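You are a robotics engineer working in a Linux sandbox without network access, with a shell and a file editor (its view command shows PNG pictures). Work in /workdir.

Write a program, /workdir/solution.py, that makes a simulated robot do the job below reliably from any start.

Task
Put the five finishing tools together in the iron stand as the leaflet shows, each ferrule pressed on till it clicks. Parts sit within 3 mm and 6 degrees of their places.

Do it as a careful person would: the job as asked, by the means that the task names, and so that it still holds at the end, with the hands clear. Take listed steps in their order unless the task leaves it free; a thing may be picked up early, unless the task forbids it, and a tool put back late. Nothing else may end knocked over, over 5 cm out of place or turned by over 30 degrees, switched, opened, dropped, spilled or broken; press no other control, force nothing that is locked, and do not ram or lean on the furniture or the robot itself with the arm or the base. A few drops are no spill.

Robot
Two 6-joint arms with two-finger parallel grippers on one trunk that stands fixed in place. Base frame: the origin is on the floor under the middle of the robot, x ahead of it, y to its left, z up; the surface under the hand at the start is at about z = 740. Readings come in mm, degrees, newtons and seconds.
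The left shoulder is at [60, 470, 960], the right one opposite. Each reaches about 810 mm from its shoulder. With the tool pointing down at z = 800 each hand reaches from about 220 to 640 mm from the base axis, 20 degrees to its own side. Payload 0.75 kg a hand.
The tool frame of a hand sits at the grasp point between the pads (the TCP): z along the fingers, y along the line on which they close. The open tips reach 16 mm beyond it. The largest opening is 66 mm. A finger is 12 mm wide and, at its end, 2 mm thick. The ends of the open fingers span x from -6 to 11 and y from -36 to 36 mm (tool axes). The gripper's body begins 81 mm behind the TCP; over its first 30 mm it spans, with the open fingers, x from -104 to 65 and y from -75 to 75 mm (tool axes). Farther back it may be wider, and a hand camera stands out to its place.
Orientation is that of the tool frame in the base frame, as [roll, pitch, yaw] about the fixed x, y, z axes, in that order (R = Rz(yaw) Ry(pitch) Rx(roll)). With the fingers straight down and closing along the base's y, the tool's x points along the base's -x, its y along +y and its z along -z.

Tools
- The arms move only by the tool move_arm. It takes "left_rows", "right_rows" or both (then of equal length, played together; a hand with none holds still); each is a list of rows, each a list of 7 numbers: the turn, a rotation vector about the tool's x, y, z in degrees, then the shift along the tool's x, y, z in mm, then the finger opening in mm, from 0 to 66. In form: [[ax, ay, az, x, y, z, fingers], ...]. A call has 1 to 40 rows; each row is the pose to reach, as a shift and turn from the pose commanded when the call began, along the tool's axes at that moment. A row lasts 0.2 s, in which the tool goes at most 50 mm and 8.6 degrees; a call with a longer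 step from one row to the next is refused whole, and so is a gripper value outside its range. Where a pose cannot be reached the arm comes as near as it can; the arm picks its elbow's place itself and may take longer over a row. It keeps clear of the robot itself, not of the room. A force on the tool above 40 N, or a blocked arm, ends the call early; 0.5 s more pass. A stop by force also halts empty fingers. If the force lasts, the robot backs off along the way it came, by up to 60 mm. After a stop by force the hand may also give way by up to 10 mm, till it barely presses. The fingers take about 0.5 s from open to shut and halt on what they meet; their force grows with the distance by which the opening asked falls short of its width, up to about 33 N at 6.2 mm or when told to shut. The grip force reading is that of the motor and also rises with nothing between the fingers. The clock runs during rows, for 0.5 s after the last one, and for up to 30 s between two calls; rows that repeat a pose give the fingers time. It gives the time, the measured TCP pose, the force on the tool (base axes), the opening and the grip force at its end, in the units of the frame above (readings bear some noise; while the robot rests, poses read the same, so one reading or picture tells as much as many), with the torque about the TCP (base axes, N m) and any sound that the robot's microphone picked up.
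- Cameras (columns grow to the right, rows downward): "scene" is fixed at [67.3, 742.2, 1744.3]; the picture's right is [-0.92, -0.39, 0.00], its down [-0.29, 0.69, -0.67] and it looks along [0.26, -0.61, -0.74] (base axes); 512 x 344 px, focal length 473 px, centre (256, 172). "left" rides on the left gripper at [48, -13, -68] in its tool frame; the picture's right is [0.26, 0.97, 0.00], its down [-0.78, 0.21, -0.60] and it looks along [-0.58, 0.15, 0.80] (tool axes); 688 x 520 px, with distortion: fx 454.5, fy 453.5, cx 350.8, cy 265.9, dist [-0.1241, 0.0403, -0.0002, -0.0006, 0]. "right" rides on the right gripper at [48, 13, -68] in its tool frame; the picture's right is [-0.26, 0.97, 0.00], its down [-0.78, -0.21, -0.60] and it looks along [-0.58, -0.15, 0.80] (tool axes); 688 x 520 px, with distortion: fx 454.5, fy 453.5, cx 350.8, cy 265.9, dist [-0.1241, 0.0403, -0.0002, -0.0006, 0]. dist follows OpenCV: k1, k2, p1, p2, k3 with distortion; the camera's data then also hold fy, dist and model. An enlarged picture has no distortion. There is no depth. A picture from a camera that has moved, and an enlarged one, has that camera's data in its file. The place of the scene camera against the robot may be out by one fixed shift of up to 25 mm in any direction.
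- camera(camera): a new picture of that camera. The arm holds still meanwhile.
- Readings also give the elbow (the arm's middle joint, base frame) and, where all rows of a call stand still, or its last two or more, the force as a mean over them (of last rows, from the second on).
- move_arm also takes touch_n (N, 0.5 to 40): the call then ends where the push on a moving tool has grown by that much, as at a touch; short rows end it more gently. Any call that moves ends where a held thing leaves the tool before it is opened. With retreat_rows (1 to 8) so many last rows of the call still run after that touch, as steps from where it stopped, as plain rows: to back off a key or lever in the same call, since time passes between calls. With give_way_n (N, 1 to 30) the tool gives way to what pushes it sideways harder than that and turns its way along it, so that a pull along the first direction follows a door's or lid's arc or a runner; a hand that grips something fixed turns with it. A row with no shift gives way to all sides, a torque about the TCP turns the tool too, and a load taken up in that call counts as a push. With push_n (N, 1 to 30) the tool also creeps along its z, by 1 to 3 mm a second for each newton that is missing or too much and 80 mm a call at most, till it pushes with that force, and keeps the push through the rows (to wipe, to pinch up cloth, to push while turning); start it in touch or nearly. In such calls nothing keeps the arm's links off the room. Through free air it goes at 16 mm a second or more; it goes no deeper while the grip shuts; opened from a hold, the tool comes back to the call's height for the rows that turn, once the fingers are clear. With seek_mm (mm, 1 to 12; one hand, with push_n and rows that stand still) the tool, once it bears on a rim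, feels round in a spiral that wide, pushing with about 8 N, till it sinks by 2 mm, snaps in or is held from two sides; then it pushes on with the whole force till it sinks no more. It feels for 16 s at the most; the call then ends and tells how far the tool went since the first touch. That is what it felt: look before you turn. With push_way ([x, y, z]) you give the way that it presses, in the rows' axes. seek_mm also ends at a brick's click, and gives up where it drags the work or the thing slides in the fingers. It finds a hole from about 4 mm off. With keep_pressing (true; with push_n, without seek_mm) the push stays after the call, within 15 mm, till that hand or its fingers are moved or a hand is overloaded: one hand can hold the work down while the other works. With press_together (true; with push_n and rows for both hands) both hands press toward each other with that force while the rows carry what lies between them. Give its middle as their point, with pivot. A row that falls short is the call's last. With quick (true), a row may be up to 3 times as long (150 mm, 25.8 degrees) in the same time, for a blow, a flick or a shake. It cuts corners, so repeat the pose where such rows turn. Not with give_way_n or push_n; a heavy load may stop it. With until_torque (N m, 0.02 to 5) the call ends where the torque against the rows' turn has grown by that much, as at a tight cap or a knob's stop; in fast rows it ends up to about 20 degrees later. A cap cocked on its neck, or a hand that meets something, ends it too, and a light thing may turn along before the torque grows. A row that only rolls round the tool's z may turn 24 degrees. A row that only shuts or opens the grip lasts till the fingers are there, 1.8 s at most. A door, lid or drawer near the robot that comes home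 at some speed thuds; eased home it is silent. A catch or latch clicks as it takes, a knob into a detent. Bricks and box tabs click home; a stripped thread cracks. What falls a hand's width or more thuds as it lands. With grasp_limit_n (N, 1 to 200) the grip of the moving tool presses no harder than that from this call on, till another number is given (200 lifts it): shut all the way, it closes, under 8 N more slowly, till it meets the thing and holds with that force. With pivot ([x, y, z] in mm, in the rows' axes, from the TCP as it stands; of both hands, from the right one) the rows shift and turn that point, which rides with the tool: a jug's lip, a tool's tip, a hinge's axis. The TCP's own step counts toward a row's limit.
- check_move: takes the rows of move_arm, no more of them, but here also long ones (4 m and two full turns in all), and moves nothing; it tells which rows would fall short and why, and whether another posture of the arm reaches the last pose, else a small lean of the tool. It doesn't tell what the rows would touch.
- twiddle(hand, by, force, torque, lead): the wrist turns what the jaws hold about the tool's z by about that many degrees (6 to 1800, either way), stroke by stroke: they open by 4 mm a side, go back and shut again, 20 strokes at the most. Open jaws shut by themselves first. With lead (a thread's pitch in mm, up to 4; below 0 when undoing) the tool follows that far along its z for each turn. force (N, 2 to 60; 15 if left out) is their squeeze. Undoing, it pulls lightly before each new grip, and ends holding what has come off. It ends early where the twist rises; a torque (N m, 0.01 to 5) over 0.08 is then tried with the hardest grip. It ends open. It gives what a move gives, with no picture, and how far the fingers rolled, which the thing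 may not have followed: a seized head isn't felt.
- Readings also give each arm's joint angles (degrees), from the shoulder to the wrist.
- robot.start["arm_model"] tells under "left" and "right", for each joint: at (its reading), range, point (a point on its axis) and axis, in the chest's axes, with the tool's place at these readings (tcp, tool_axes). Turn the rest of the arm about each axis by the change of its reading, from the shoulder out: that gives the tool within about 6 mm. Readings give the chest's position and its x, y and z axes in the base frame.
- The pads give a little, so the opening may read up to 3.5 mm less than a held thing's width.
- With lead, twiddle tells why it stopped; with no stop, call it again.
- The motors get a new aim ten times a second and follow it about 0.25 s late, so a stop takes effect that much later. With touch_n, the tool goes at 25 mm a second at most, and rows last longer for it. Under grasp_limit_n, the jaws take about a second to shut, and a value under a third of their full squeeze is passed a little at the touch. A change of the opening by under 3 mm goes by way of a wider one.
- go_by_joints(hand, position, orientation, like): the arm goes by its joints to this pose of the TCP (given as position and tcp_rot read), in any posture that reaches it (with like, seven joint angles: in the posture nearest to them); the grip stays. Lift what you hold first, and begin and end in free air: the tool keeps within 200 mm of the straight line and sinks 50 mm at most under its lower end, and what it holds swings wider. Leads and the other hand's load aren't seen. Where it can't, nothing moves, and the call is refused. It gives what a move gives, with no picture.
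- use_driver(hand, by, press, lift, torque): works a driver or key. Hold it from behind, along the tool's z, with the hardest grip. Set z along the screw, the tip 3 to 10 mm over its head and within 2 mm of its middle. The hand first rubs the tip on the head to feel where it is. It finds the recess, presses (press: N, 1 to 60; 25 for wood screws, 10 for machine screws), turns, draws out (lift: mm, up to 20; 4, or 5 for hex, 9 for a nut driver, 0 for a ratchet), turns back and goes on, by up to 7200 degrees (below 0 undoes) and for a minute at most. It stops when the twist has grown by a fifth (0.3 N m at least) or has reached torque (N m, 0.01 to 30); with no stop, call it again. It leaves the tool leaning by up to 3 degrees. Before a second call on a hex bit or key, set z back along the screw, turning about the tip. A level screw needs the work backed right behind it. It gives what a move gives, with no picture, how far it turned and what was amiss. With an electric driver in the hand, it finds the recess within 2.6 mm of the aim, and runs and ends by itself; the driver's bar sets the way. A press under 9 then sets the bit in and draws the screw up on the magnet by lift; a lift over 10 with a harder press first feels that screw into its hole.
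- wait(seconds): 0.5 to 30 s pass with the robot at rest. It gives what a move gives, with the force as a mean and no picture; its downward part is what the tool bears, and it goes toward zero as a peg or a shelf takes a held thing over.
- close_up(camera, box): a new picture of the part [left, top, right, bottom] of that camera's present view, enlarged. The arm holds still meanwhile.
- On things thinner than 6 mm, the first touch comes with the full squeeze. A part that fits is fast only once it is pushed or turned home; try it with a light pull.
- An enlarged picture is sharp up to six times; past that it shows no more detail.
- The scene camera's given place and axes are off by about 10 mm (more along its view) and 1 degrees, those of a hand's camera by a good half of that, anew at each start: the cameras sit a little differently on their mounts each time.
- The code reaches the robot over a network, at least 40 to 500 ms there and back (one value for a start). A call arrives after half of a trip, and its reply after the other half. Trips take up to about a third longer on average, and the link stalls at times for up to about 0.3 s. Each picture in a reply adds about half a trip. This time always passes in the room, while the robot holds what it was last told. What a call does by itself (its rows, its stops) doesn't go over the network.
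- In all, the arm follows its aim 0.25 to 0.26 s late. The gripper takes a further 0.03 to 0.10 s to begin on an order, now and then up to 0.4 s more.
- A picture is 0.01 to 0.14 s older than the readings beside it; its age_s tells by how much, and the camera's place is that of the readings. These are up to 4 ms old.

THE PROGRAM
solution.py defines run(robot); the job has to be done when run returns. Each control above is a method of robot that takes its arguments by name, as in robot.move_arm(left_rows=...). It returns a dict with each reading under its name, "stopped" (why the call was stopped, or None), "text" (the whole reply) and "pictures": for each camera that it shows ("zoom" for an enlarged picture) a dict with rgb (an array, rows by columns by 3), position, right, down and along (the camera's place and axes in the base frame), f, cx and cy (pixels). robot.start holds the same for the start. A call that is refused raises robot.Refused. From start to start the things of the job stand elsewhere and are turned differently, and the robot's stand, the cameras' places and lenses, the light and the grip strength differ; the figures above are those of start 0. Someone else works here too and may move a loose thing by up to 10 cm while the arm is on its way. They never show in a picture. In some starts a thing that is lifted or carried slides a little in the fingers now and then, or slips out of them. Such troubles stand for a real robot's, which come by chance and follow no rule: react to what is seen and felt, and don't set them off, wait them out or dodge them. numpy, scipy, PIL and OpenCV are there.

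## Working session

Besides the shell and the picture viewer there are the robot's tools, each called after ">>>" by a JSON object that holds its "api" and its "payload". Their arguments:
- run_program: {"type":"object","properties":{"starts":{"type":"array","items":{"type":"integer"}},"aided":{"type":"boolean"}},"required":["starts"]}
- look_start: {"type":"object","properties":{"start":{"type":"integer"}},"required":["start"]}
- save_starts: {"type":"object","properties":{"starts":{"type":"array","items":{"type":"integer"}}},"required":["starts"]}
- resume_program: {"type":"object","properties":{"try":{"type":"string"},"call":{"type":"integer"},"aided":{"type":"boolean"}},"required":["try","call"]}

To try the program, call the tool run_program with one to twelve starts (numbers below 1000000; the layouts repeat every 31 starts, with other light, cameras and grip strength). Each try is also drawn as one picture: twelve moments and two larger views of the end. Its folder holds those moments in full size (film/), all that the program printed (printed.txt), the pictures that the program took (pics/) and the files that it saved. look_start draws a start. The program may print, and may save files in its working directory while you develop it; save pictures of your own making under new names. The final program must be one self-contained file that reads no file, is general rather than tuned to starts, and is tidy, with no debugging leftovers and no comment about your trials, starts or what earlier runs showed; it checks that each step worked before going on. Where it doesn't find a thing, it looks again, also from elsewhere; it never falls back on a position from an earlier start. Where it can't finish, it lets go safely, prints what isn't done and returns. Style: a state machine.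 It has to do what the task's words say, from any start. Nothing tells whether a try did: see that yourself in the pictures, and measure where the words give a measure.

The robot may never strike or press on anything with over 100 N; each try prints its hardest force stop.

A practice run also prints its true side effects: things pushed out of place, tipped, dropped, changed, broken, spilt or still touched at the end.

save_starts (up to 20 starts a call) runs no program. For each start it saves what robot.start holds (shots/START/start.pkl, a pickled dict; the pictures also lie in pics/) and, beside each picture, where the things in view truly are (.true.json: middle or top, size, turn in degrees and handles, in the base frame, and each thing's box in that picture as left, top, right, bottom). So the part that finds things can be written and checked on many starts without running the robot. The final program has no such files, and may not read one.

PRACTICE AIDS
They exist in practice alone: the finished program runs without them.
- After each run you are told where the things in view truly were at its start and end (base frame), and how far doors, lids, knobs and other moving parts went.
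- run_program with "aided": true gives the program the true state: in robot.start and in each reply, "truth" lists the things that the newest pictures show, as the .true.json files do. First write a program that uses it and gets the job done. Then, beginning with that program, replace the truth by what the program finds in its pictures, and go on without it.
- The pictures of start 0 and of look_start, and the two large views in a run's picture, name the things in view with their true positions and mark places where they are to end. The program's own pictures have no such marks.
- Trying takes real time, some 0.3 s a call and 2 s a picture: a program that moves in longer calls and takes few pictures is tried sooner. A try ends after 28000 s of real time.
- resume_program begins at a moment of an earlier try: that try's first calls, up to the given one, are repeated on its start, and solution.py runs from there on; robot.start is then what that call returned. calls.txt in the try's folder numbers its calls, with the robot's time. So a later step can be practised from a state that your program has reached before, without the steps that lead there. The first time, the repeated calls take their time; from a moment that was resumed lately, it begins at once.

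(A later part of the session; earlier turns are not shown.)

```bash
cd /workdir && cat src/h_find.py
```

```text
# ---------------------------------------------------------------------------------------------------------------------
# Finding things that are not known yet
# ---------------------------------------------------------------------------------------------------------------------

COLOURS = [colour for colour, _ in TOOLS]
MAP_CORNER, MAP_SIZE = np.array([60.0, -480.0]), (780, 1100)      # 1 mm cells, rows along x
LEVELS = np.array([9, 14, 19, 24, 29, 35, 55, 77, 87, 91, 101, 119, 132, 200])
PLATFORM = 175                                                      # the robot's own platform reaches to this x
BACK = 570                                                          # up to this x no leaflet stands
WORK_AREA = np.array([[175, -400], [800, 540]])


def opened(mask, rows, columns=None):
    return cv2.morphologyEx(mask.view(np.uint8), cv2.MORPH_OPEN, np.ones((rows, columns or rows))).view(bool)


def closed(mask, size):
    return cv2.morphologyEx(mask.view(np.uint8), cv2.MORPH_CLOSE, np.ones((size, size))).view(bool)


def in_work_area(points):
    return ((points[..., :2] > WORK_AREA[0]) & (points[..., :2] < WORK_AREA[1])).all(-1)


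def explained(shot, grow):
    """The mask of the fingers and of all known things."""
    return np.any([shot.silhouette(thing, grow) for thing in [shot.fingers, *shot.things] if shot.may_show(thing)], 0)


def rings(shot, height, radii, mask, least):
    """The centres of level rings of some radii at a height, the clearest first."""
    corners = shot.on_level(shot.picture.size * np.array([[0, 0], [0, 1], [1, 0], [1, 1]]), height)[:, :2]
    low, high = np.maximum(corners.min(0), WORK_AREA[0]), np.minimum(corners.max(0), WORK_AREA[1])
    if (high - low).min() < 30:
        return []
    x, y = np.meshgrid(*map(np.arange, low, high))
    points = np.dstack([x, y, x * 0 + TABLE + height])
    pixels = shot.pixels(points)
    valid = shot.in_view(points) & (sample(mask.view(np.uint8), pixels) > 0)
    field = edge_field(sample(shot.picture.halved(0).tone, pixels)) * valid[..., None]
    offsets = np.stack(np.meshgrid(*[np.arange(-15.0, 16)] * 2), -1).reshape(-1, 2)
    band = sum(np.exp(-(norm(offsets) - radius) ** 2 / 1.2) for radius in radii)
    kernel = (doubled(unit(offsets)) * (band / band.sum())[:, None]).reshape(31, 31, 2)
    score = sum(cv2.filter2D(field[..., k].astype(np.float32), -1, kernel[..., k]) for k in (0, 1))
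    peaks = (score > least) & (score == cv2.dilate(score, np.ones((13, 13))))
    return points[peaks][np.argsort(-score[peaks])[:8]]


def blobs(shot, mask, least, most):
    """The patches of a mask whose area lies between two values (square mm), each as its pixels."""
    count, labels, stats, _ = cv2.connectedComponentsWithStats(closed(mask, 5).view(np.uint8))
    for k in np.flatnonzero(stats[1:, cv2.CC_STAT_AREA] > least) + 1:
        pixels = np.argwhere(labels == k)[:, ::-1]
        middle = shot.on_level(pixels.mean(0), 10)
        if least < len(pixels) / shot.scale(middle) ** 2 < most and in_work_area(middle):
            yield pixels


def best_fit(fits):
    return max(filter(None, fits), key=lambda fit: fit.agreement, default=None)


def try_poses(shot, kind, poses, give, count=2):
    """The best fit of a kind from a few of many rough poses; give is how far off they may be, in mm."""
    scored = [(shot.roughly(kind.shape, T), k) for k, T in enumerate(poses)] if len(poses) > count else None
    chosen = [poses[k] for _, k in sorted(scored, reverse=True)[:count]] if scored else poses
    things = [Thing(kind, T) for T in chosen]
    return best_fit(shot.fit(thing, relative_doubt(shot.hand, thing) + thing.freedom * give ** 2 + spread(0.1, 0.1),
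                             pinned=True) for thing in things)


def find_stand(shot):
    holes = rings(shot, STAND_HEIGHT - 1, [12.4], ~explained(shot, 2), 0.4)
    pairs = [(a, b) for a, b in itertools.combinations(holes, 2) if abs(norm(b - a) - 50) < 5]
    poses = [pose(rz(heading(b - a)), (*a[:2], TABLE)) @ pose(None, (-x, 0, 0))
             for a, b in pairs[:3] for x in SOCKETS[:-1]]
    fit = try_poses(shot, STAND, poses, 3, 3)
    if fit and fit.agreement > 0.6 and fit.shown > 0.55 and fit.shares["dark"] > 0.6:
        beyond = apply(fit.pose, [(x, y, STAND_HEIGHT) for x in (-150, 150) for y in (-15, 0, 15)])
        ends = [end[shot.in_view(end) & ~shot.hidden(end, [shot.fingers])] for end in (beyond[:3], beyond[3:])]
        rims = apply(fit.pose, [(x, 0, STAND_HEIGHT) for x in (-120, 120)])
        if any(len(end) > 1 and shot.shares(shot.pixels(end))["dark"] == 0 and shot.in_view(rim)
               and shot.shares(shot.pixels(rim[None]))["dark"] for end, rim in zip(ends, rims)):
            yield fit


def lacquers(fit):
    return {colour: fit.shares[colour] * (0.5 if colour == "white" else 1) for colour in COLOURS}


def find_standing_handles(shot):
    wood = cv2.dilate((shot.painted("wood") & ~explained(shot, 2)).view(np.uint8), np.ones((7, 7))).view(bool)
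    for top in rings(shot, HANDLE_LENGTH, [7.5, 3.4], wood, 0.3) if wood.any() else ():
        fit = try_poses(shot, HANDLE, [pose(None, (*top[:2], TABLE))], 1.5)
        if fit and fit.agreement > 0.58 and fit.whole > 0.5 and max(lacquers(fit).values()) > 0.13:
            yield fit


def steel(fit):
    return sum(fit.shares[name] for name in ("white", "table", "dark", "other")) > 0.85 and fit.shares["white"] > 0.12


def on_bare_table(shot, fit, share):
    """Whether the table shows round so much of a fit."""
    around = apply(fit.pose, fit.kind.shape.middle) + level(circle(fit.kind.shape.radius + 4), 0)
    around = around[shot.in_view(around) & ~shot.hidden(around, shot.poses)]
    return shot.shares(shot.pixels(around))["table"] > share


def find_standing_ferrules(shot):
    for top in rings(shot, 13.5, [9.85, 7.7], ~explained(shot, 2), 0.27):
        fit = try_poses(shot, FERRULE, [pose(None, (*top[:2], TABLE))], 1.5)
        if fit and fit.agreement > 0.55 and fit.whole > 0.7 and steel(fit) and on_bare_table(shot, fit, 0.4):
            yield fit


def placed(shot, pixels, rests, shape, step):
    """Each of some rests, turned every so many degrees and set where a patch of the picture shows."""
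    turned = [spin(2, turn) @ rest for rest in rests for turn in np.arange(0, 360, step) * DEG]
    spots = [shot.on_level((pixels.min(0) + pixels.max(0) + 2 * pixels.mean(0)) / 4, apply(T, shape.middle)[2] - TABLE)
             for T in turned]
    return [shifted(T, (*spot[:2], 0)) for T, spot in zip(turned, spots)]


def find_heads(shot, kinds, leaning):
    masks = shot.painted("yellow", "wood"), shot.painted("yellow"), shot.brass
    for pixels in (patch for mask in masks for patch in blobs(shot, mask & ~explained(shot, 2), 170, 1700)):
        around = cv2.convexHull(pixels)[:, 0] * 1.3 - 0.3 * pixels.mean(0)
        if shot.shares(around)["table"] < 0.2 or shot.shares(pixels)["yellow"] < 0.15:
            continue
        fits = [try_poses(shot, kind, placed(shot, pixels, kind.rests, kind.shape, 15), 3, 1 + (kind.fold == 0))
                for kind in kinds]
        if leaning and max((fit.agreement for fit in fits if fit), default=0) < 0.6:
            for kind in leaning:
                rolls = np.arange(0, 360 / kind.fold, 30) * DEG if kind.fold else [0]
                tilts = np.arange(30, 131, 20) * DEG
                rests = [resting(kind.shape, ry(tilt) @ rz(roll)) for tilt in tilts for roll in rolls]
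                fits.append(try_poses(shot, kind, placed(shot, pixels, rests, kind.shape, 20), 6, 4))
        fit = best_fit(fits)
        if fit and fit.agreement > 0.55 and fit.whole > 0.7 and fit.shares["yellow"] + fit.shares["wood"] > 0.5:
            if shot.misfit(fit.kind.shape, fit.pose) < 0.14:
                yield fit


def find_lying_handles(shot, colours):
    for colour in colours:
        for pixels in blobs(shot, shot.painted(colour, "wood") & ~explained(shot, 2), 700, 3500):
            fit = try_poses(shot, HANDLE, placed(shot, pixels, HANDLE.rests[1:], HANDLE.shape, 8), 3)
            if fit and fit.agreement > 0.6 and fit.whole > 0.6 and fit.shares[colour] > 0.4:
                yield fit


def find_lying_ferrules(shot):
    for pixels in blobs(shot, shot.painted("white", "dark", "other") & ~explained(shot, 2), 50, 700):
        fit = try_poses(shot, FERRULE, placed(shot, pixels, FERRULE.rests[1:], FERRULE.shape, 20)[:9], 3, 3)
        if fit and fit.agreement > 0.55 and fit.whole > 0.7 and steel(fit) and on_bare_table(shot, fit, 0.5):
            yield fit


def base_line(paper, x, y):
    """How far ahead the leaflets' common base line is at each y: the line that most of their front lies on."""
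    front, along = x[paper.argmax(0)][paper.any(0)], y[paper.any(0)]
    support, start, slope = max((np.exp(-((front - start - slope * along) / 4) ** 2).sum(), start, slope)
                                for slope in np.arange(-0.3, 0.31, 0.005) for start in range(530, 760, 2))
    return start + slope * y - 4 if support > 70 else y * 0 + BACK


class Chart:
    """What else stands on the table, carved from pictures: low clutter, and the leaflets and the wall at the back."""

    def __init__(self, shots=()):
        self.clutter = np.full(MAP_SIZE, 101, np.uint8)
        paper = np.broadcast_to(np.arange(MAP_SIZE[0])[:, None] + MAP_CORNER[0] > BACK, MAP_SIZE)
        if shots:
            self.clutter, paper = self.carve(shots)
        self.clutter[:int(PLATFORM - MAP_CORNER[0])] = 101
        self.wall = sum(sign * cv2.distanceTransform(side.astype(np.uint8), cv2.DIST_L2, 5)
                        for sign, side in ((1, ~paper), (-1, paper)))
        self.bulky = opened(self.clutter > 0, 19)
        self.blocks = []
        tall = opened((self.clutter > 20) & ~paper, 25).view(np.uint8)
        for outline in cv2.findContours(tall, cv2.RETR_EXTERNAL, cv2.CHAIN_APPROX_SIMPLE)[0]:
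            middle, sizes, turn = cv2.minAreaRect(outline)
            if 0.8 * np.prod(sizes) < cv2.contourArea(outline) < 15000:
                corners = cv2.boxPoints((middle, np.subtract(sizes, 5), turn))[:, ::-1] + MAP_CORNER
                shape = Shape().solid(level(corners, TABLE), level(corners, TABLE + 25))
                self.blocks.append(Thing(Kind("block", shape), np.eye(4)))

    def clear(self, thing):
        """Small clutter where a known thing lies is that thing itself, or its shadow."""
        near = np.zeros(MAP_SIZE, np.uint8)
        cv2.circle(near, np.rint(thing.middle[:2] - MAP_CORNER).astype(int)[::-1], 30, 1, -1)
        self.clutter[near.view(bool) & ~self.bulky] = 0

    @staticmethod
    def carve(shots):
        views = []
        for shot in shots:
            shot.hand.q, q = shot.q, shot.hand.q
            shot.settle()
            table = opened(shot.painted("table"), 3)
            marks = np.where(table, 1, np.where(shot.painted("white"), 6, 2)) * ~explained(shot, 4)
            views.append((shot, marks.astype(np.uint8)))
            shot.hand.q = q

        def marks_at(points):
            result = np.zeros(len(points), np.uint8)
            for shot, marks in views:
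                some = np.flatnonzero(shot.in_view(points))
                result[some] |= sample(marks, shot.pixels(points[some]), cv2.INTER_NEAREST)
            return result

        cells = np.stack(np.mgrid[0.5:MAP_SIZE[0]:2, 0.5:MAP_SIZE[1]:2], -1) + MAP_CORNER
        ground = marks_at(level(cells.reshape(-1, 2), TABLE + 2)).reshape(cells.shape[:2])
        solid = opened(ground % 4 == 2, 3)
        heights = np.zeros(solid.shape, np.uint8)
        for top in LEVELS[LEVELS < 30]:
            heights[solid] = top
            solid[solid] = marks_at(level(cells[solid], TABLE + top)) % 2 == 0
        paper = Chart.leaflets(ground, cells[:, 0, 0], cells[0, :, 1])
        return [layer.repeat(2, 0).repeat(2, 1) for layer in (heights, paper)]

    @staticmethod
    def leaflets(ground, x, y):
        """The cells under the leaflets and the wall: all behind the base line where no table is to be seen."""
        white = opened(closed(ground == 6, 3), 5, 21) & (np.cumsum(ground % 2, 0) > 20) & (x[:, None] > 520)
        line = base_line(white, x, y)
        table = closed(opened(ground % 2 == 1, 3), 31)
        before = (x[:, None] > line - 200) & (x[:, None] < line)
        elsewhere = ((ground > 0) & before).sum(0) > 4 * (table & before).sum(0) + 20       # past the table's end
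        paper = opened((x[:, None] > line + 100 * elsewhere) & (white | ~table), 5, 11)
        return np.logical_or.accumulate(paper, 0)


# ---------------------------------------------------------------------------------------------------------------------
# The world: all that the pictures have told
# ---------------------------------------------------------------------------------------------------------------------

class World:
    def __init__(self, robot):
        self.belief = Belief()
        self.hands = [Hand(robot, side, self.belief) for side in SHOULDERS]
        self.things = []
        self.label_evidence = 0.0
        self.chart = Chart()

    def all(self, kind, colour=None):
        return [thing for thing in self.things if thing.kind is kind and colour in (None, thing.colour)]

    @property
    def stand(self):
        return next(iter(self.all(STAND)), None)

    @property
    def stand_known(self):
        return self.stand is not None and self.label_evidence > 1.5

    def forget(self, thing):
        self.things.remove(thing)
        self.belief.remove(thing)
        self.label_evidence *= thing.kind is not STAND

    def put(self, thing, T, give, holder=None, fitted=False):
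        """Notes that a thing has been taken up, set down or fitted, at a pose that may be off by so much freedom."""
        thing.holder, thing.fitted = holder, fitted
        thing.local = inv(holder.tool()) @ T if holder else T
        thing.misses, thing.failed_grips = 0, []
        self.belief.reset(thing, thing.freedom * give ** 2)

    def draw_chart(self, shots):
        self.chart = Chart(shots)
        for thing in self.things:
            self.chart.clear(thing)

    def anchor(self):
        """From now on the stand counts as the fixed point, and all else is in doubt against it."""
        self.belief.update(lambda: (np.zeros(6), self.stand.rows(self.belief)), np.linalg.inv(spread(0.02, 0.01)))

    def digest(self, hand, data):
        """Brings the belief up to date with a picture."""
        shot = Shot(hand, data, self.things, self.chart.blocks)
        hand.note_view()
        shot.settle()
        if hand.finger_views < 3 and not hand.load:
            hand.finger_views += bool(self.track(shot, shot.fingers))
        order = sorted(self.things, key=lambda thing: (thing.misses, thing.hits < 2, -thing.kind.shape.radius))
        shot.fits = {thing: self.track(shot, thing) for thing in order if shot.may_show(thing)}
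        for thing in order:
            if thing.misses >= min(thing.hits, 2) and thing.loose:
                self.forget(thing)
        shot.settle()
        if shot.fits.get(self.stand):
            self.read_label(shot)
        return shot

    def track(self, shot, thing):
        """Finds a known thing in a picture where it was, or else near it if it fits clearly better there."""
        doubt = 2 * relative_doubt(shot.hand, thing) + spread(0.15, 0.15)
        fit = shot.fit(thing, doubt + slack_of(thing) * 0.3 ** 2, 2)
        if not fit or not fit.telling:
            return None
        for give in () if thing is shot.fingers else (3.5, 7) if thing.holder else (3.5,):
            wider = None if fit.good else shot.fit(thing, doubt + slack_of(thing) * give ** 2, 2)
            if wider and wider.good and wider.agreement > fit.agreement + 0.1:
                fit = wider
        if fit.good or thing.holder and fit.agreement > 0.4:
            self.absorb(shot, thing, fit)
            return fit
        thing.misses += fit.whole > 0.6 and fit.count > 50 and fit.agreement < 0.42
        return None

    def absorb(self, shot, thing, fit):
        """Updates the belief by a fit. What is too surprising is put down to the thing having given."""
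        gives = [0, 0.2, 0.5, 1.2, 3, 7] if thing in self.things else [0]
        surprises = [fit.surprise(shot.hand, thing, slack_of(thing) * give ** 2) for give in gives]
        k = next(k for k, surprise in enumerate(surprises) if surprise < max(18, surprises[-1] + 10))
        if gives[k]:
            self.belief.loosen(thing, thing.freedom * gives[k] ** 2)
        self.belief.update(fit.observer(shot.hand, thing), fit.information / max(surprises[k] / 12, 1))
        thing.hits, thing.misses = thing.hits + 1, 0
        if thing.kind is HANDLE:
            thing.likeness = {colour: thing.likeness.get(colour, 0) + share for colour, share in lacquers(fit).items()}
            thing.colour = max(thing.likeness, key=thing.likeness.get)
        shot.settle()

    def read_label(self, shot):
        """Turns the stand's frame so that the label is where it belongs."""
        stand = self.stand
        for sign, T in ((1, stand.pose), (-1, stand.pose @ spin(2, np.pi))):
            points = apply(T, LABEL)
            facing = -unit(shot.eye - points.mean(0)) @ T[:3, 1]
            points = points[shot.in_view(points) & ~shot.hidden(points, shot.screens(stand, T))]
            if facing * shot.scale(T[:3, 3]) > 0.35 and len(points) > 15:
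                light = sample(shot.picture.tone, shot.pixels(points)).mean(-1)
                beside = apply(T, LABEL + [44, 0, 0])
                beside = beside[shot.in_view(beside) & ~shot.hidden(beside, shot.screens(stand, T))]
                if len(beside) > 10:
                    contrast = np.median(light) - np.median(sample(shot.picture.tone, shot.pixels(beside)).mean(-1))
                    self.label_evidence += sign * np.clip(contrast / 25 - 1, -1, 1)
        if self.label_evidence < 0:
            stand.local, self.label_evidence = stand.local @ spin(2, np.pi), -self.label_evidence

    def identify(self, shot, head):
        """Weighs which motif a head bears and takes the likeliest. What looks like none of them is no head."""
        T, fits = head.pose, {}
        if shot.hidden(apply(T, level(circle(10, 12), 48)), shot.screens(head, T)).mean() > 0.3:
            return
        for kind in HEADS.values():
            rolls = [T @ spin(2, roll) for roll in np.arange(0, 360 / (kind.fold or 360), 12) * DEG]
            options = sorted(rolls, key=lambda option: -shot.roughly(kind.shape, option))[:2]
            if head.loose:
                rests = [spin(2, heading(T[:3, 2])) @ rest for rest in kind.rests if abs(rest[2, 2] - T[2, 2]) < 0.3]
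                options = options[:2 - len(rests)] + [
                    shifted(rest, (apply(T, 30 * UP) - apply(rest, 30 * UP)) * [1, 1, 0]) for rest in rests]
            doubt = relative_doubt(shot.hand, head) + spread(1.2, 4)
            fits[kind] = best_fit(shot.fit(Thing(kind, option), doubt, instead=head) for option in options)
        if not all(fit and fit.shown > 0.45 for fit in fits.values()):
            return
        if max(fit.agreement for fit in fits.values()) < 0.45:
            if not head.close_looks and head.loose:
                self.forget(head)
            return
        for kind, fit in fits.items():
            likeness = fit.agreement - 2 * shot.misfit(kind.shape, fit.pose, instead=head)
            head.likeness[kind] = head.likeness.get(kind, 0) + likeness * min(shot.scale(head.middle), 6)
        claims = {other.kind: other.lead for other in self.things if other.close_looks and other is not head}
        best = max(head.likeness, key=lambda kind: head.likeness[kind] - min(claims.get(kind, 0) / 3, 1.5))
        head.close_looks += 1
        if best is not head.kind:
            head.kind, head.local = best, head.local @ inv(T) @ fits[best].expected
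            self.belief.loosen(head, spread(1.2, 4))
            self.absorb(shot, head, fits[best])

    def discover(self, shot, thorough=False):
        """Adds what a picture shows beyond the known things."""
        colours = [colour for colour in COLOURS if not self.all(HANDLE, colour)]
        heads = [kind for kind in HEADS.values() if not self.all(kind)]
        finders = [find_stand(shot) if not self.stand else (), find_standing_handles(shot),
                   find_lying_handles(shot, colours) if thorough else (),
                   find_heads(shot, HEADS.values(), heads if thorough else []), find_standing_ferrules(shot),
                   find_lying_ferrules(shot) if thorough and len(self.all(FERRULE)) < 5 else ()]
        for fit in itertools.chain(*finders):
            thing = Thing(fit.kind, fit.expected)
            if all(norm(other.middle - thing.middle) > 9 for other in self.things):
                self.things.append(thing)
                self.belief.add(thing, thing.freedom * 5 ** 2 + spread((60, 60, 0), (0, 0, 10)))
                self.absorb(shot, thing, fit)
                self.chart.clear(thing)
```

```bash
cd /workdir && cat src/d_arm.py src/e_models.py
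```

```text
# ---------------------------------------------------------------------------------------------------------------------
# The arms: waist, shoulder, elbow, forearm roll, wrist and tool roll
# ---------------------------------------------------------------------------------------------------------------------

SHOULDERS = {"left": (60, 470, 960), "right": (60, -470, 960)}
UPPER_ARM, FOREARM, HAND = (59.55, 0, 300), 300.0, 199.73
JOINTS = [(2, (0, 0, 0)), (1, (0, 0, 0)), (1, UPPER_ARM), (2, (0, 0, FOREARM)), (1, (0, 0, 0)), (2, (0, 0, HAND))]
LOWEST = np.array([-130, -70, 20, -173, 6, -173]) * DEG
HIGHEST = np.array([130, 71, 160, 173, 123, 173]) * DEG
PLAY = np.array([0.3, 0.75, 0.42, 0.15, 0.17, 0.25]) * DEG          # how far friction lets each joint trail its aim
SCATTER = np.array([0.08, 0.12, 0.25, 0.08, 0.05, 0.1]) * DEG       # how much more a joint misses when it is driven
SAG = np.array([[0, 0, 0], [1.0, 0.5, 0.2], [0, 0.7, 0.15], [0, 0, 2.3], [0, 0, 0.7], [0, 0, 0]]) * DEG
OPEN = 66.0


def links(base, q):
    frames = [base]
    for k, (axis, origin) in enumerate(JOINTS):
        frames.append(frames[-1] @ spin(axis, q[..., k], origin))
    return frames[1:]


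def joints_for(base, T):
    """The joint angles that put the tool at one pose or at each of many; NaN where that is too far."""
    T = inv(base) @ T
    wrist = T[..., :3, 3] - HAND * T[..., :3, 2]
    upper, crank = norm(UPPER_ARM), np.arctan2(UPPER_ARM[0], UPPER_ARM[2])
    cosine = (norm(wrist) ** 2 - upper ** 2 - FOREARM ** 2) / (2 * upper * FOREARM)
    bend = np.arccos(np.where(abs(cosine) <= 1, cosine, np.nan))
    waist = np.arctan2(wrist[..., 1], wrist[..., 0])
    lean = np.arctan2(norm(wrist[..., :2]), wrist[..., 2])
    lean = lean - np.arctan2(FOREARM * np.sin(bend), upper + FOREARM * cosine)
    M = spin(1, -lean - bend) @ spin(2, -waist) @ T
    return np.stack([waist, lean - crank, bend + crank, np.arctan2(M[..., 1, 2], M[..., 0, 2]),
                     np.arccos(np.clip(M[..., 2, 2], -1, 1)), np.arctan2(M[..., 2, 1], -M[..., 2, 0])], -1)


def within_limits(q, margin=0.0):
    return ((q > LOWEST + margin) & (q < HIGHEST - margin)).all(-1)


def jacobian(frames):
    """How each joint nudges the tool."""
    axes = np.array([frame[:3, axis] for frame, (axis, _) in zip(frames, JOINTS)])
    levers = np.array([frames[-1][:3, 3] - frame[:3, 3] for frame in frames])
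    return np.c_[np.cross(axes, levers), axes].T


def sag(q):
    """How far gravity pulls each joint off its aim."""
    frames = links(np.eye(4), q)
    spans = np.diff([frames[k][..., :3, 3] for k in (1, 2, 3, 5)], axis=0) / FOREARM
    axes = np.stack([frame[..., :3, axis] for frame, (axis, _) in zip(frames, JOINTS)])
    return np.einsum("js,j...x,s...x->...j", SAG, axes, np.cross(UP, spans))


class Arm:
    """Drives one arm to joint readings. A joint trails its aim by its sag, by its play and by a rest that is learnt."""

    def __init__(self, robot, side):
        self.robot, self.side = robot, side
        self.base = pose(None, SHOULDERS[side])
        self.signs = np.array([-1, 1, 1, -1, 1, -1] if side == "left" else [1] * 6)
        self.aim = None                     # the commanded tool pose
        self.way = np.zeros(6)              # which way each joint was last driven
        self.trim = np.zeros(6)
        self.opening = OPEN
        self.clicks = 0
        self.read(robot.start)

    def read(self, reply):
        value = lambda name: np.array(reply[f"{self.side}_{name}"], float)
        coarse = np.delete(value("joint angles"), 2) * self.signs * DEG
        frames = links(self.base, coarse)
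        tool = pose(Rotation.from_euler("xyz", value("tcp_rot") * DEG).as_matrix(), value("position"))
        weights = np.repeat([1 / 0.06, 1 / (0.06 * DEG)], 3)
        A = np.r_[jacobian(frames) * weights[:, None], np.eye(6) / (0.03 * DEG)]
        self.q = coarse + np.linalg.lstsq(A, np.r_[gap(frames[-1], tool) * weights, np.zeros(6)], rcond=None)[0]
        self.width = float(value("grip_width"))
        self.clicks += any(sound in reply["text"] for sound in ("snap", "click"))

    def aim_for(self, q, way):
        return links(self.base, q - sag(q) - self.trim + PLAY * way)[-1]

    def jump(self, q):
        """Goes by the robot's own joint move, after which the commanded pose is known."""
        aim = self.aim_for(q, 0)
        like = np.insert(q * self.signs / DEG, 2, 0)
        angles = Rotation.from_matrix(aim[:3, :3]).as_euler("xyz", degrees=True)
        self.read(self.robot.go_by_joints(hand=self.side, position=aim[:3, 3].tolist(), orientation=angles.tolist(),
                                          like=like.tolist()))
        self.aim = aim

    def send(self, aims, opening=None):
        """Commands tool poses, one a row. Tells whether all of them ran."""
        self.opening = self.opening if opening is None else float(opening)
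        rows = [[*(rotvec(T[:3, :3]) / DEG), *T[:3, 3], self.opening] for T in inv(self.aim) @ np.array(aims)]
        reply = self.robot.move_arm(**{f"{self.side}_rows": np.round(rows, 4).tolist()})
        self.aim = aims[-1]
        self.read(reply)
        return not reply["stopped"]

    def follow(self, legs, pace=32.0):
        """Runs along legs, each a list of joint waypoints, at most so many mm a row and slower at each leg's ends."""
        aims, before = [], self.q
        for leg in legs:
            path = np.r_[[before], leg]
            fine = np.concatenate([np.linspace(a, b, 8, endpoint=False) for a, b in zip(path, path[1:])] + [path[-1:]])
            tools = links(self.base, fine)[-1]
            strides = [max(norm(s[:3]), 260 * norm(s[3:]), 1e-6) for s in map(gap, tools, tools[1:])]
            marks = np.r_[0, np.cumsum(strides)]
            count = int(marks[-1] / pace) + 1
            speeds = np.ones(1) if marks[-1] < pace / 3 else np.r_[0.3, 0.7, np.ones(count - 1), 0.6, 0.2]
            for q in np.array([np.interp(np.cumsum(speeds) / speeds.sum() * marks[-1], marks, c) for c in fine.T]).T:
                self.way = np.where(abs(q - before) > 0.02 * DEG, np.sign(q - before), self.way)
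                aims.append(self.aim_for(q, self.way))
                before = q
        aims = spaced(self.aim, aims) + aims[-1:]
        done = all(self.send(aims[k:k + 40]) for k in range(0, len(aims), 40))
        self.learn(before, 0.5 * done)
        return done

    def nudge(self, change, free=True):
        """Turns some joints a little; the others are aimed at the middle of their play, where they stay put."""
        goal = self.q + change
        self.way = np.sign(change)
        done = self.send(spaced(self.aim, [self.aim_for(goal, self.way)]))
        self.learn(goal, 0.25 * (done and free))
        return done

    def learn(self, goal, share):
        self.trim = np.clip(self.trim + share * (self.q - goal), -1.0 * DEG, 1.0 * DEG)

    def set_fingers(self, opening):
        """Moves the fingers while the arm rests in the middle of its play."""
        return self.nudge(np.zeros(6), False) and self.send([self.aim] * 2, opening)

    def regain(self, shift):
        """After a stop the commanded pose is not known: gets clear by a shift (tool axes) and commands it anew."""
        self.read(self.robot.move_arm(**{f"{self.side}_rows": [[0, 0, 0, *map(float, shift), self.opening]] * 2}))
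        self.jump(self.q)


def cheapest_change(J, error):
    """The joint change that best removes a weighted error, counting the scatter of each joint that is driven."""
    options = []
    for chosen in itertools.product((0, 1), repeat=6):
        A = J * chosen
        change = np.linalg.solve(A.T @ A + np.eye(6) / (3 * DEG) ** 2, A.T @ error) * chosen
        options.append((norm(error - A @ change) ** 2 + ((A * SCATTER) ** 2).sum(), change))
    return min(options[1:], key=lambda option: option[0])[1]


def spaced(start, aims):
    """The aims, with more between them where a row would be too long."""
    result = []
    for a, b in zip([start, *aims], aims):
        step = gap(a, b)
        count = int(max(norm(step[:3]) / 48, norm(step[3:]) / (8.3 * DEG))) + 1
        result += [nudged(a, step * k / count) for k in range(1, count + 1)]
    return result
# ---------------------------------------------------------------------------------------------------------------------
# The things. A part's frame has z along its axis, from its lower end as it sits in the stand.
# ---------------------------------------------------------------------------------------------------------------------

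TOOLS = [("red", "star"), ("yellow", "ring"), ("green", "bar"), ("blue", "cross"), ("white", "triangle")]
SOCKETS = [-100.0, -50.0, 0.0, 50.0, 100.0]     # along the stand's x, from the label, which is on its -y side
LABEL = np.array([(x, -24, z) for x in range(-115, -80, 4) for z in (12, 14, 19, 24, 26)], float)
STAND_HEIGHT, SOCKET_DEPTH = 34.0, 24.0
HANDLE_LENGTH, TENON_LENGTH, TANG_LENGTH = 90.0, 13.4, 20.0
PINCH = np.array([3.8, 0.0, 12.5])              # where the finger tips bear on a part (tool frame)
HEADINGS = np.arange(60) * 6 * DEG


def polygon(radius, count, first=90):
    return circle(radius, count) @ rz(first * DEG)[:2, :2].T


def stand_shape():
    rings = [level(rectangle(250, 48), 2.8), level(rectangle(250, 48), 33.2), level(rectangle(248.4, 46.4), 34)]
    shape = Shape().loft(rings, creases=(1,))
    for x in SOCKETS:
        shape.rim(12.4, 32.8, centre=(x, 0))
    return shape.solid(rings[0], level(rectangle(250, 48), 32.5))


def handle_shape():
    shoulder = HANDLE_LENGTH - TENON_LENGTH
    body = [(10.9, 0), (11.8, 0.8), (11.8, 52), (11.3, 60), (10.25, 67), (9.9, 71), (9.9, shoulder)]
    tenon = [(7.5, shoulder), (7.5, HANDLE_LENGTH)]
    shape = Shape().turned(body + tenon, creases=(7,)).rim(3.37, HANDLE_LENGTH)
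    return shape.turned_solid(body).turned_solid(tenon)


def ferrule_shape():
    shape = Shape().turned([(9.84, 0), (9.84, 13.5)], creases=(0, 1))
    shape.rim(7.73, 13.5, wall=1).rim(7.73, 0, facing=-1, wall=1)
    for k in range(12):
        shape.solid(*[level(circle(r, 12)[[k - 1, k]], z) for r in (8.0, 9.9) for z in (0, 13.5)])
    return shape


def head_shape(motif, plate, bore=None):
    tang = [(1.1, 0.25), (2.1, 0.85), (2.7, 1.8), (2.95, 2.95), (2.95, TANG_LENGTH)]
    shank = [(6.5, TANG_LENGTH), (6.5, 38.1)]
    root = polygon(6.5, len(plate), heading(plate[0] + plate[1]) / DEG - 180 / len(plate))
    flare = [level(root, 38.1), level(plate, 45), level(plate, 48)]
    face = [level(motif, 48), level(motif, 51.1)]
    shape = Shape().turned(tang + shank, creases=(4, 5, 6)).loft(flare, creases=(2,)).loft(face, creases=(0, 1))
    if bore:
        shape.rim(bore, 51.1)
    shape.turned_solid(tang).turned_solid(shank).solid(*flare)
    for ends in zip(motif, np.roll(motif, 1, 0)) if len(motif) in (10, 12) else [motif]:
        shape.solid(*[level(np.r_[ends, [[0, 0]]], z) for z in (48, 51.1)])
    return shape


def blunted(outline, cut):
    ends = [outline + cut * unit(np.roll(outline, way, 0) - outline) for way in (1, -1)]
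    return np.stack(ends, 1).reshape(-1, 2)


def star_outline(outer, inner):
    return np.stack([polygon(outer, 5), polygon(inner, 5, 126)], 1).reshape(-1, 2)


def cross_outline(length, width):
    arm = np.array([[length, -width], [length, width], [width, width]])
    return np.concatenate([arm @ rz(k * np.pi / 2)[:2, :2].T for k in range(4)])


def finger_rings(side):
    sections = [(-19.4, 18.76, 5.0, 24.5, -35), (-1.08, 8.77, -0.11, 1.74, 15.82)]
    return [level(np.array([[x1, y0], [x1, y1], [x0, y1], [x0, y0]])[::side] * [1, side], z)
            for x0, x1, y0, y1, z in sections]


@lru_cache(64)
def finger_shape(opening):
    """Both fingers, as far as the hand's camera sees them."""
    shape = Shape()
    for side in (1, -1):
        rings = [ring + [0, side * opening / 2, 0] for ring in finger_rings(side)]
        root = level(rectangle(54, 25) + [2, side * (opening / 2 + 18.5)], -44)
        shape.loft(rings).solid(*rings).solid(rings[0], root, root - 14 * UP)
    shape.edges = shape.edges[shape.edges[:, [2, 5]].min(1) > -22]
    return shape


def finger_points():
    """Points on the +y finger of the shut gripper, each with the room that it needs."""
    base, tip = finger_rings(1)
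    points = []
    for z in (15.8, 12, 8, 3, -3, -10, -18, -26, -35, -46, -60):
        a, b, c, d = tip + (base - tip) * (15.82 - max(z, -46)) / 50.82
        ring = np.r_[[a, d], np.linspace(b, c, 3 + int((16 - z) / 24))]
        points.append(np.c_[ring[:, :2], np.full(len(ring), z), np.full(len(ring), 0.05 * (16 - z))])
    return np.concatenate(points)


FINGER = finger_points()
PADS = np.linspace(*[np.linspace(ring[0], ring[3], 3) for ring in finger_rings(1)], 15)[6:].reshape(-1, 3)
SHUT_FINGERS = hull_planes(np.concatenate([ring[1:3] * [1, side, 1] for ring in finger_rings(1) for side in (1, -1)]))
GRIPPER = np.array([(x, y, -89, 16) for x in (-7, 9) for y in range(-65, 66, 13)]
                   + [(x, y, z, 17) for x, z in ((-100, -122), (-87, -116), (-73, -110)) for y in (-13, 0, 13)]
                   + [(26, 0, -94, 16), (42, 0, -90, 17), (56, 14, -82, 19), (56, -14, -82, 19), (-12, 0, -118, 34),
                      (-48, 0, -115, 23), (-90, 0, -135, 28), (0, 0, -152, 45), (0, 0, -200, 48)], float)


def gripper_balls(opening):
    finger = FINGER + [0, opening / 2, 0, 0]
    return np.r_[finger, finger * [1, -1, 1, 1], GRIPPER]


def resting(shape, R):
    """The pose of a shape that is turned by R and rests on the table, with its middle over the origin."""
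    middle = R @ shape.middle
    return pose(R, [-middle[0], -middle[1], TABLE - (shape.corners @ R[2]).min()])


def lying(shape, roll, balance):
    """How a shape comes to rest on its side, given the height of its centre of mass."""
    options = [resting(shape, ry(tilt * DEG) @ rz(roll * DEG)) for tilt in range(70, 91)]
    return min(options, key=lambda T: apply(T, [0, 0, balance])[2])


def tolerance(aside, height, tilt, turn):
    return np.array([aside, aside, height, tilt * DEG, tilt * DEG, turn * DEG])


@dataclass(eq=False)
class Kind:
    name: str
    shape: Shape
    rests: list = ()                # the poses in which it rests on the table, the usual one first
    fold: int = 1                   # how many turns about its axis look alike; 0 for all


@dataclass(eq=False, kw_only=True)
class Part(Kind):
    grip: float                     # the height at which the fingers take it
    width: float                    # its width there
    grip_tolerance: np.ndarray
    lean_range: np.ndarray          # the angles between the fingers and its axis at which it can be held
    leans: np.ndarray               # those at which it can be fitted
    seat: float                     # the height of its place on its bearer
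    depth: float                    # how deep the two engage
    safe_depth: float               # from which depth on it may be let go
    capture: float                  # how far off the middle it still goes in

    def __post_init__(self):
        self.natural_lean = np.arccos(self.rests[0][2, 2])
        self.most_askew = 0.6 if self.natural_lean else 0.35
        self.grasps = self.grasp(*np.meshgrid(self.leans, [0, np.pi], HEADINGS, indexing="ij"))
        self.fouling = np.where(self.fouls(self.grasps), np.inf, 0)

    def grasp(self, lean, roll, around):
        """Tool poses in the part's frame. Rolled by 0 the camera is below the fingers, by pi above them."""
        tools = spin(2, around) @ spin(1, np.pi - lean) @ spin(2, roll) @ pose(None, -PINCH)
        tools[..., 2, 3] += self.grip - np.clip(self.leans[0] - lean, 0, 0.3) * 17      # steep ones shun a flare
        return tools

    def fouls(self, grasps):
        """Whether the shut fingers would bear on the part anywhere but at their tips."""
        pads = PADS + [0, self.width / 2 + 0.4, 0]
        return self.shape.distance(apply(grasps, np.r_[pads, pads * [1, -1, 1]])).min(-1) < 0


def head_kind(name, fold, rolls, *outlines):
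    shape = head_shape(*outlines)
    return Part(name, shape, [lying(shape, roll, 34) for roll in rolls] + [resting(shape, ry(np.pi))], fold,
                grip=29, width=13, grip_tolerance=tolerance(1.1, 0.8, 2.2, 3),
                lean_range=np.array([42, 140]) * DEG, leans=np.arange(63, 92, 7) * DEG,
                seat=HANDLE_LENGTH - TANG_LENGTH, depth=TANG_LENGTH, safe_depth=12, capture=1.3)


def round_kind(name, shape, **details):
    return Part(name, shape, [resting(shape, np.eye(3)), resting(shape, ry(np.pi / 2))], 0, **details)


STAND = Kind("stand", stand_shape(), [pose(None, (0, 0, TABLE))])
HANDLE = round_kind("handle", handle_shape(), grip=56, width=23.5, grip_tolerance=tolerance(1.6, 2, 3, 4),
                    lean_range=np.array([0, 84]) * DEG, leans=np.arange(0, 81, 8) * DEG,
                    seat=STAND_HEIGHT - SOCKET_DEPTH, depth=SOCKET_DEPTH, safe_depth=14, capture=2.4)
FERRULE = round_kind("ferrule", ferrule_shape(), grip=8.5, width=19.7, grip_tolerance=tolerance(1.1, 1, 2.2, 5),
                     lean_range=np.array([0, 74]) * DEG, leans=np.arange(0, 71, 7) * DEG,
                     seat=HANDLE_LENGTH - TENON_LENGTH, depth=TENON_LENGTH, safe_depth=4, capture=0.75)
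HEADS = {kind.name: kind for kind in (
    head_kind("star", 5, [90], star_outline(13, 5.55), blunted(polygon(14.4, 5), 0.7)),
    head_kind("ring", 0, [0], circle(11.7), circle(12.5), 7.0),
    head_kind("bar", 2, [90], rectangle(30, 6.2), rectangle(32, 7.4)),
    head_kind("cross", 4, [0, 45], cross_outline(12, 3), np.delete(cross_outline(13, 3.7), [2, 5, 8, 11], 0)),
    head_kind("triangle", 3, [90], polygon(13.5, 3), blunted(polygon(15.2, 3), 0.8)))}
TANGS = {name: replace(kind, grip=10.5, width=5.9) for name, kind in HEADS.items()}     # held so, only to move them
```

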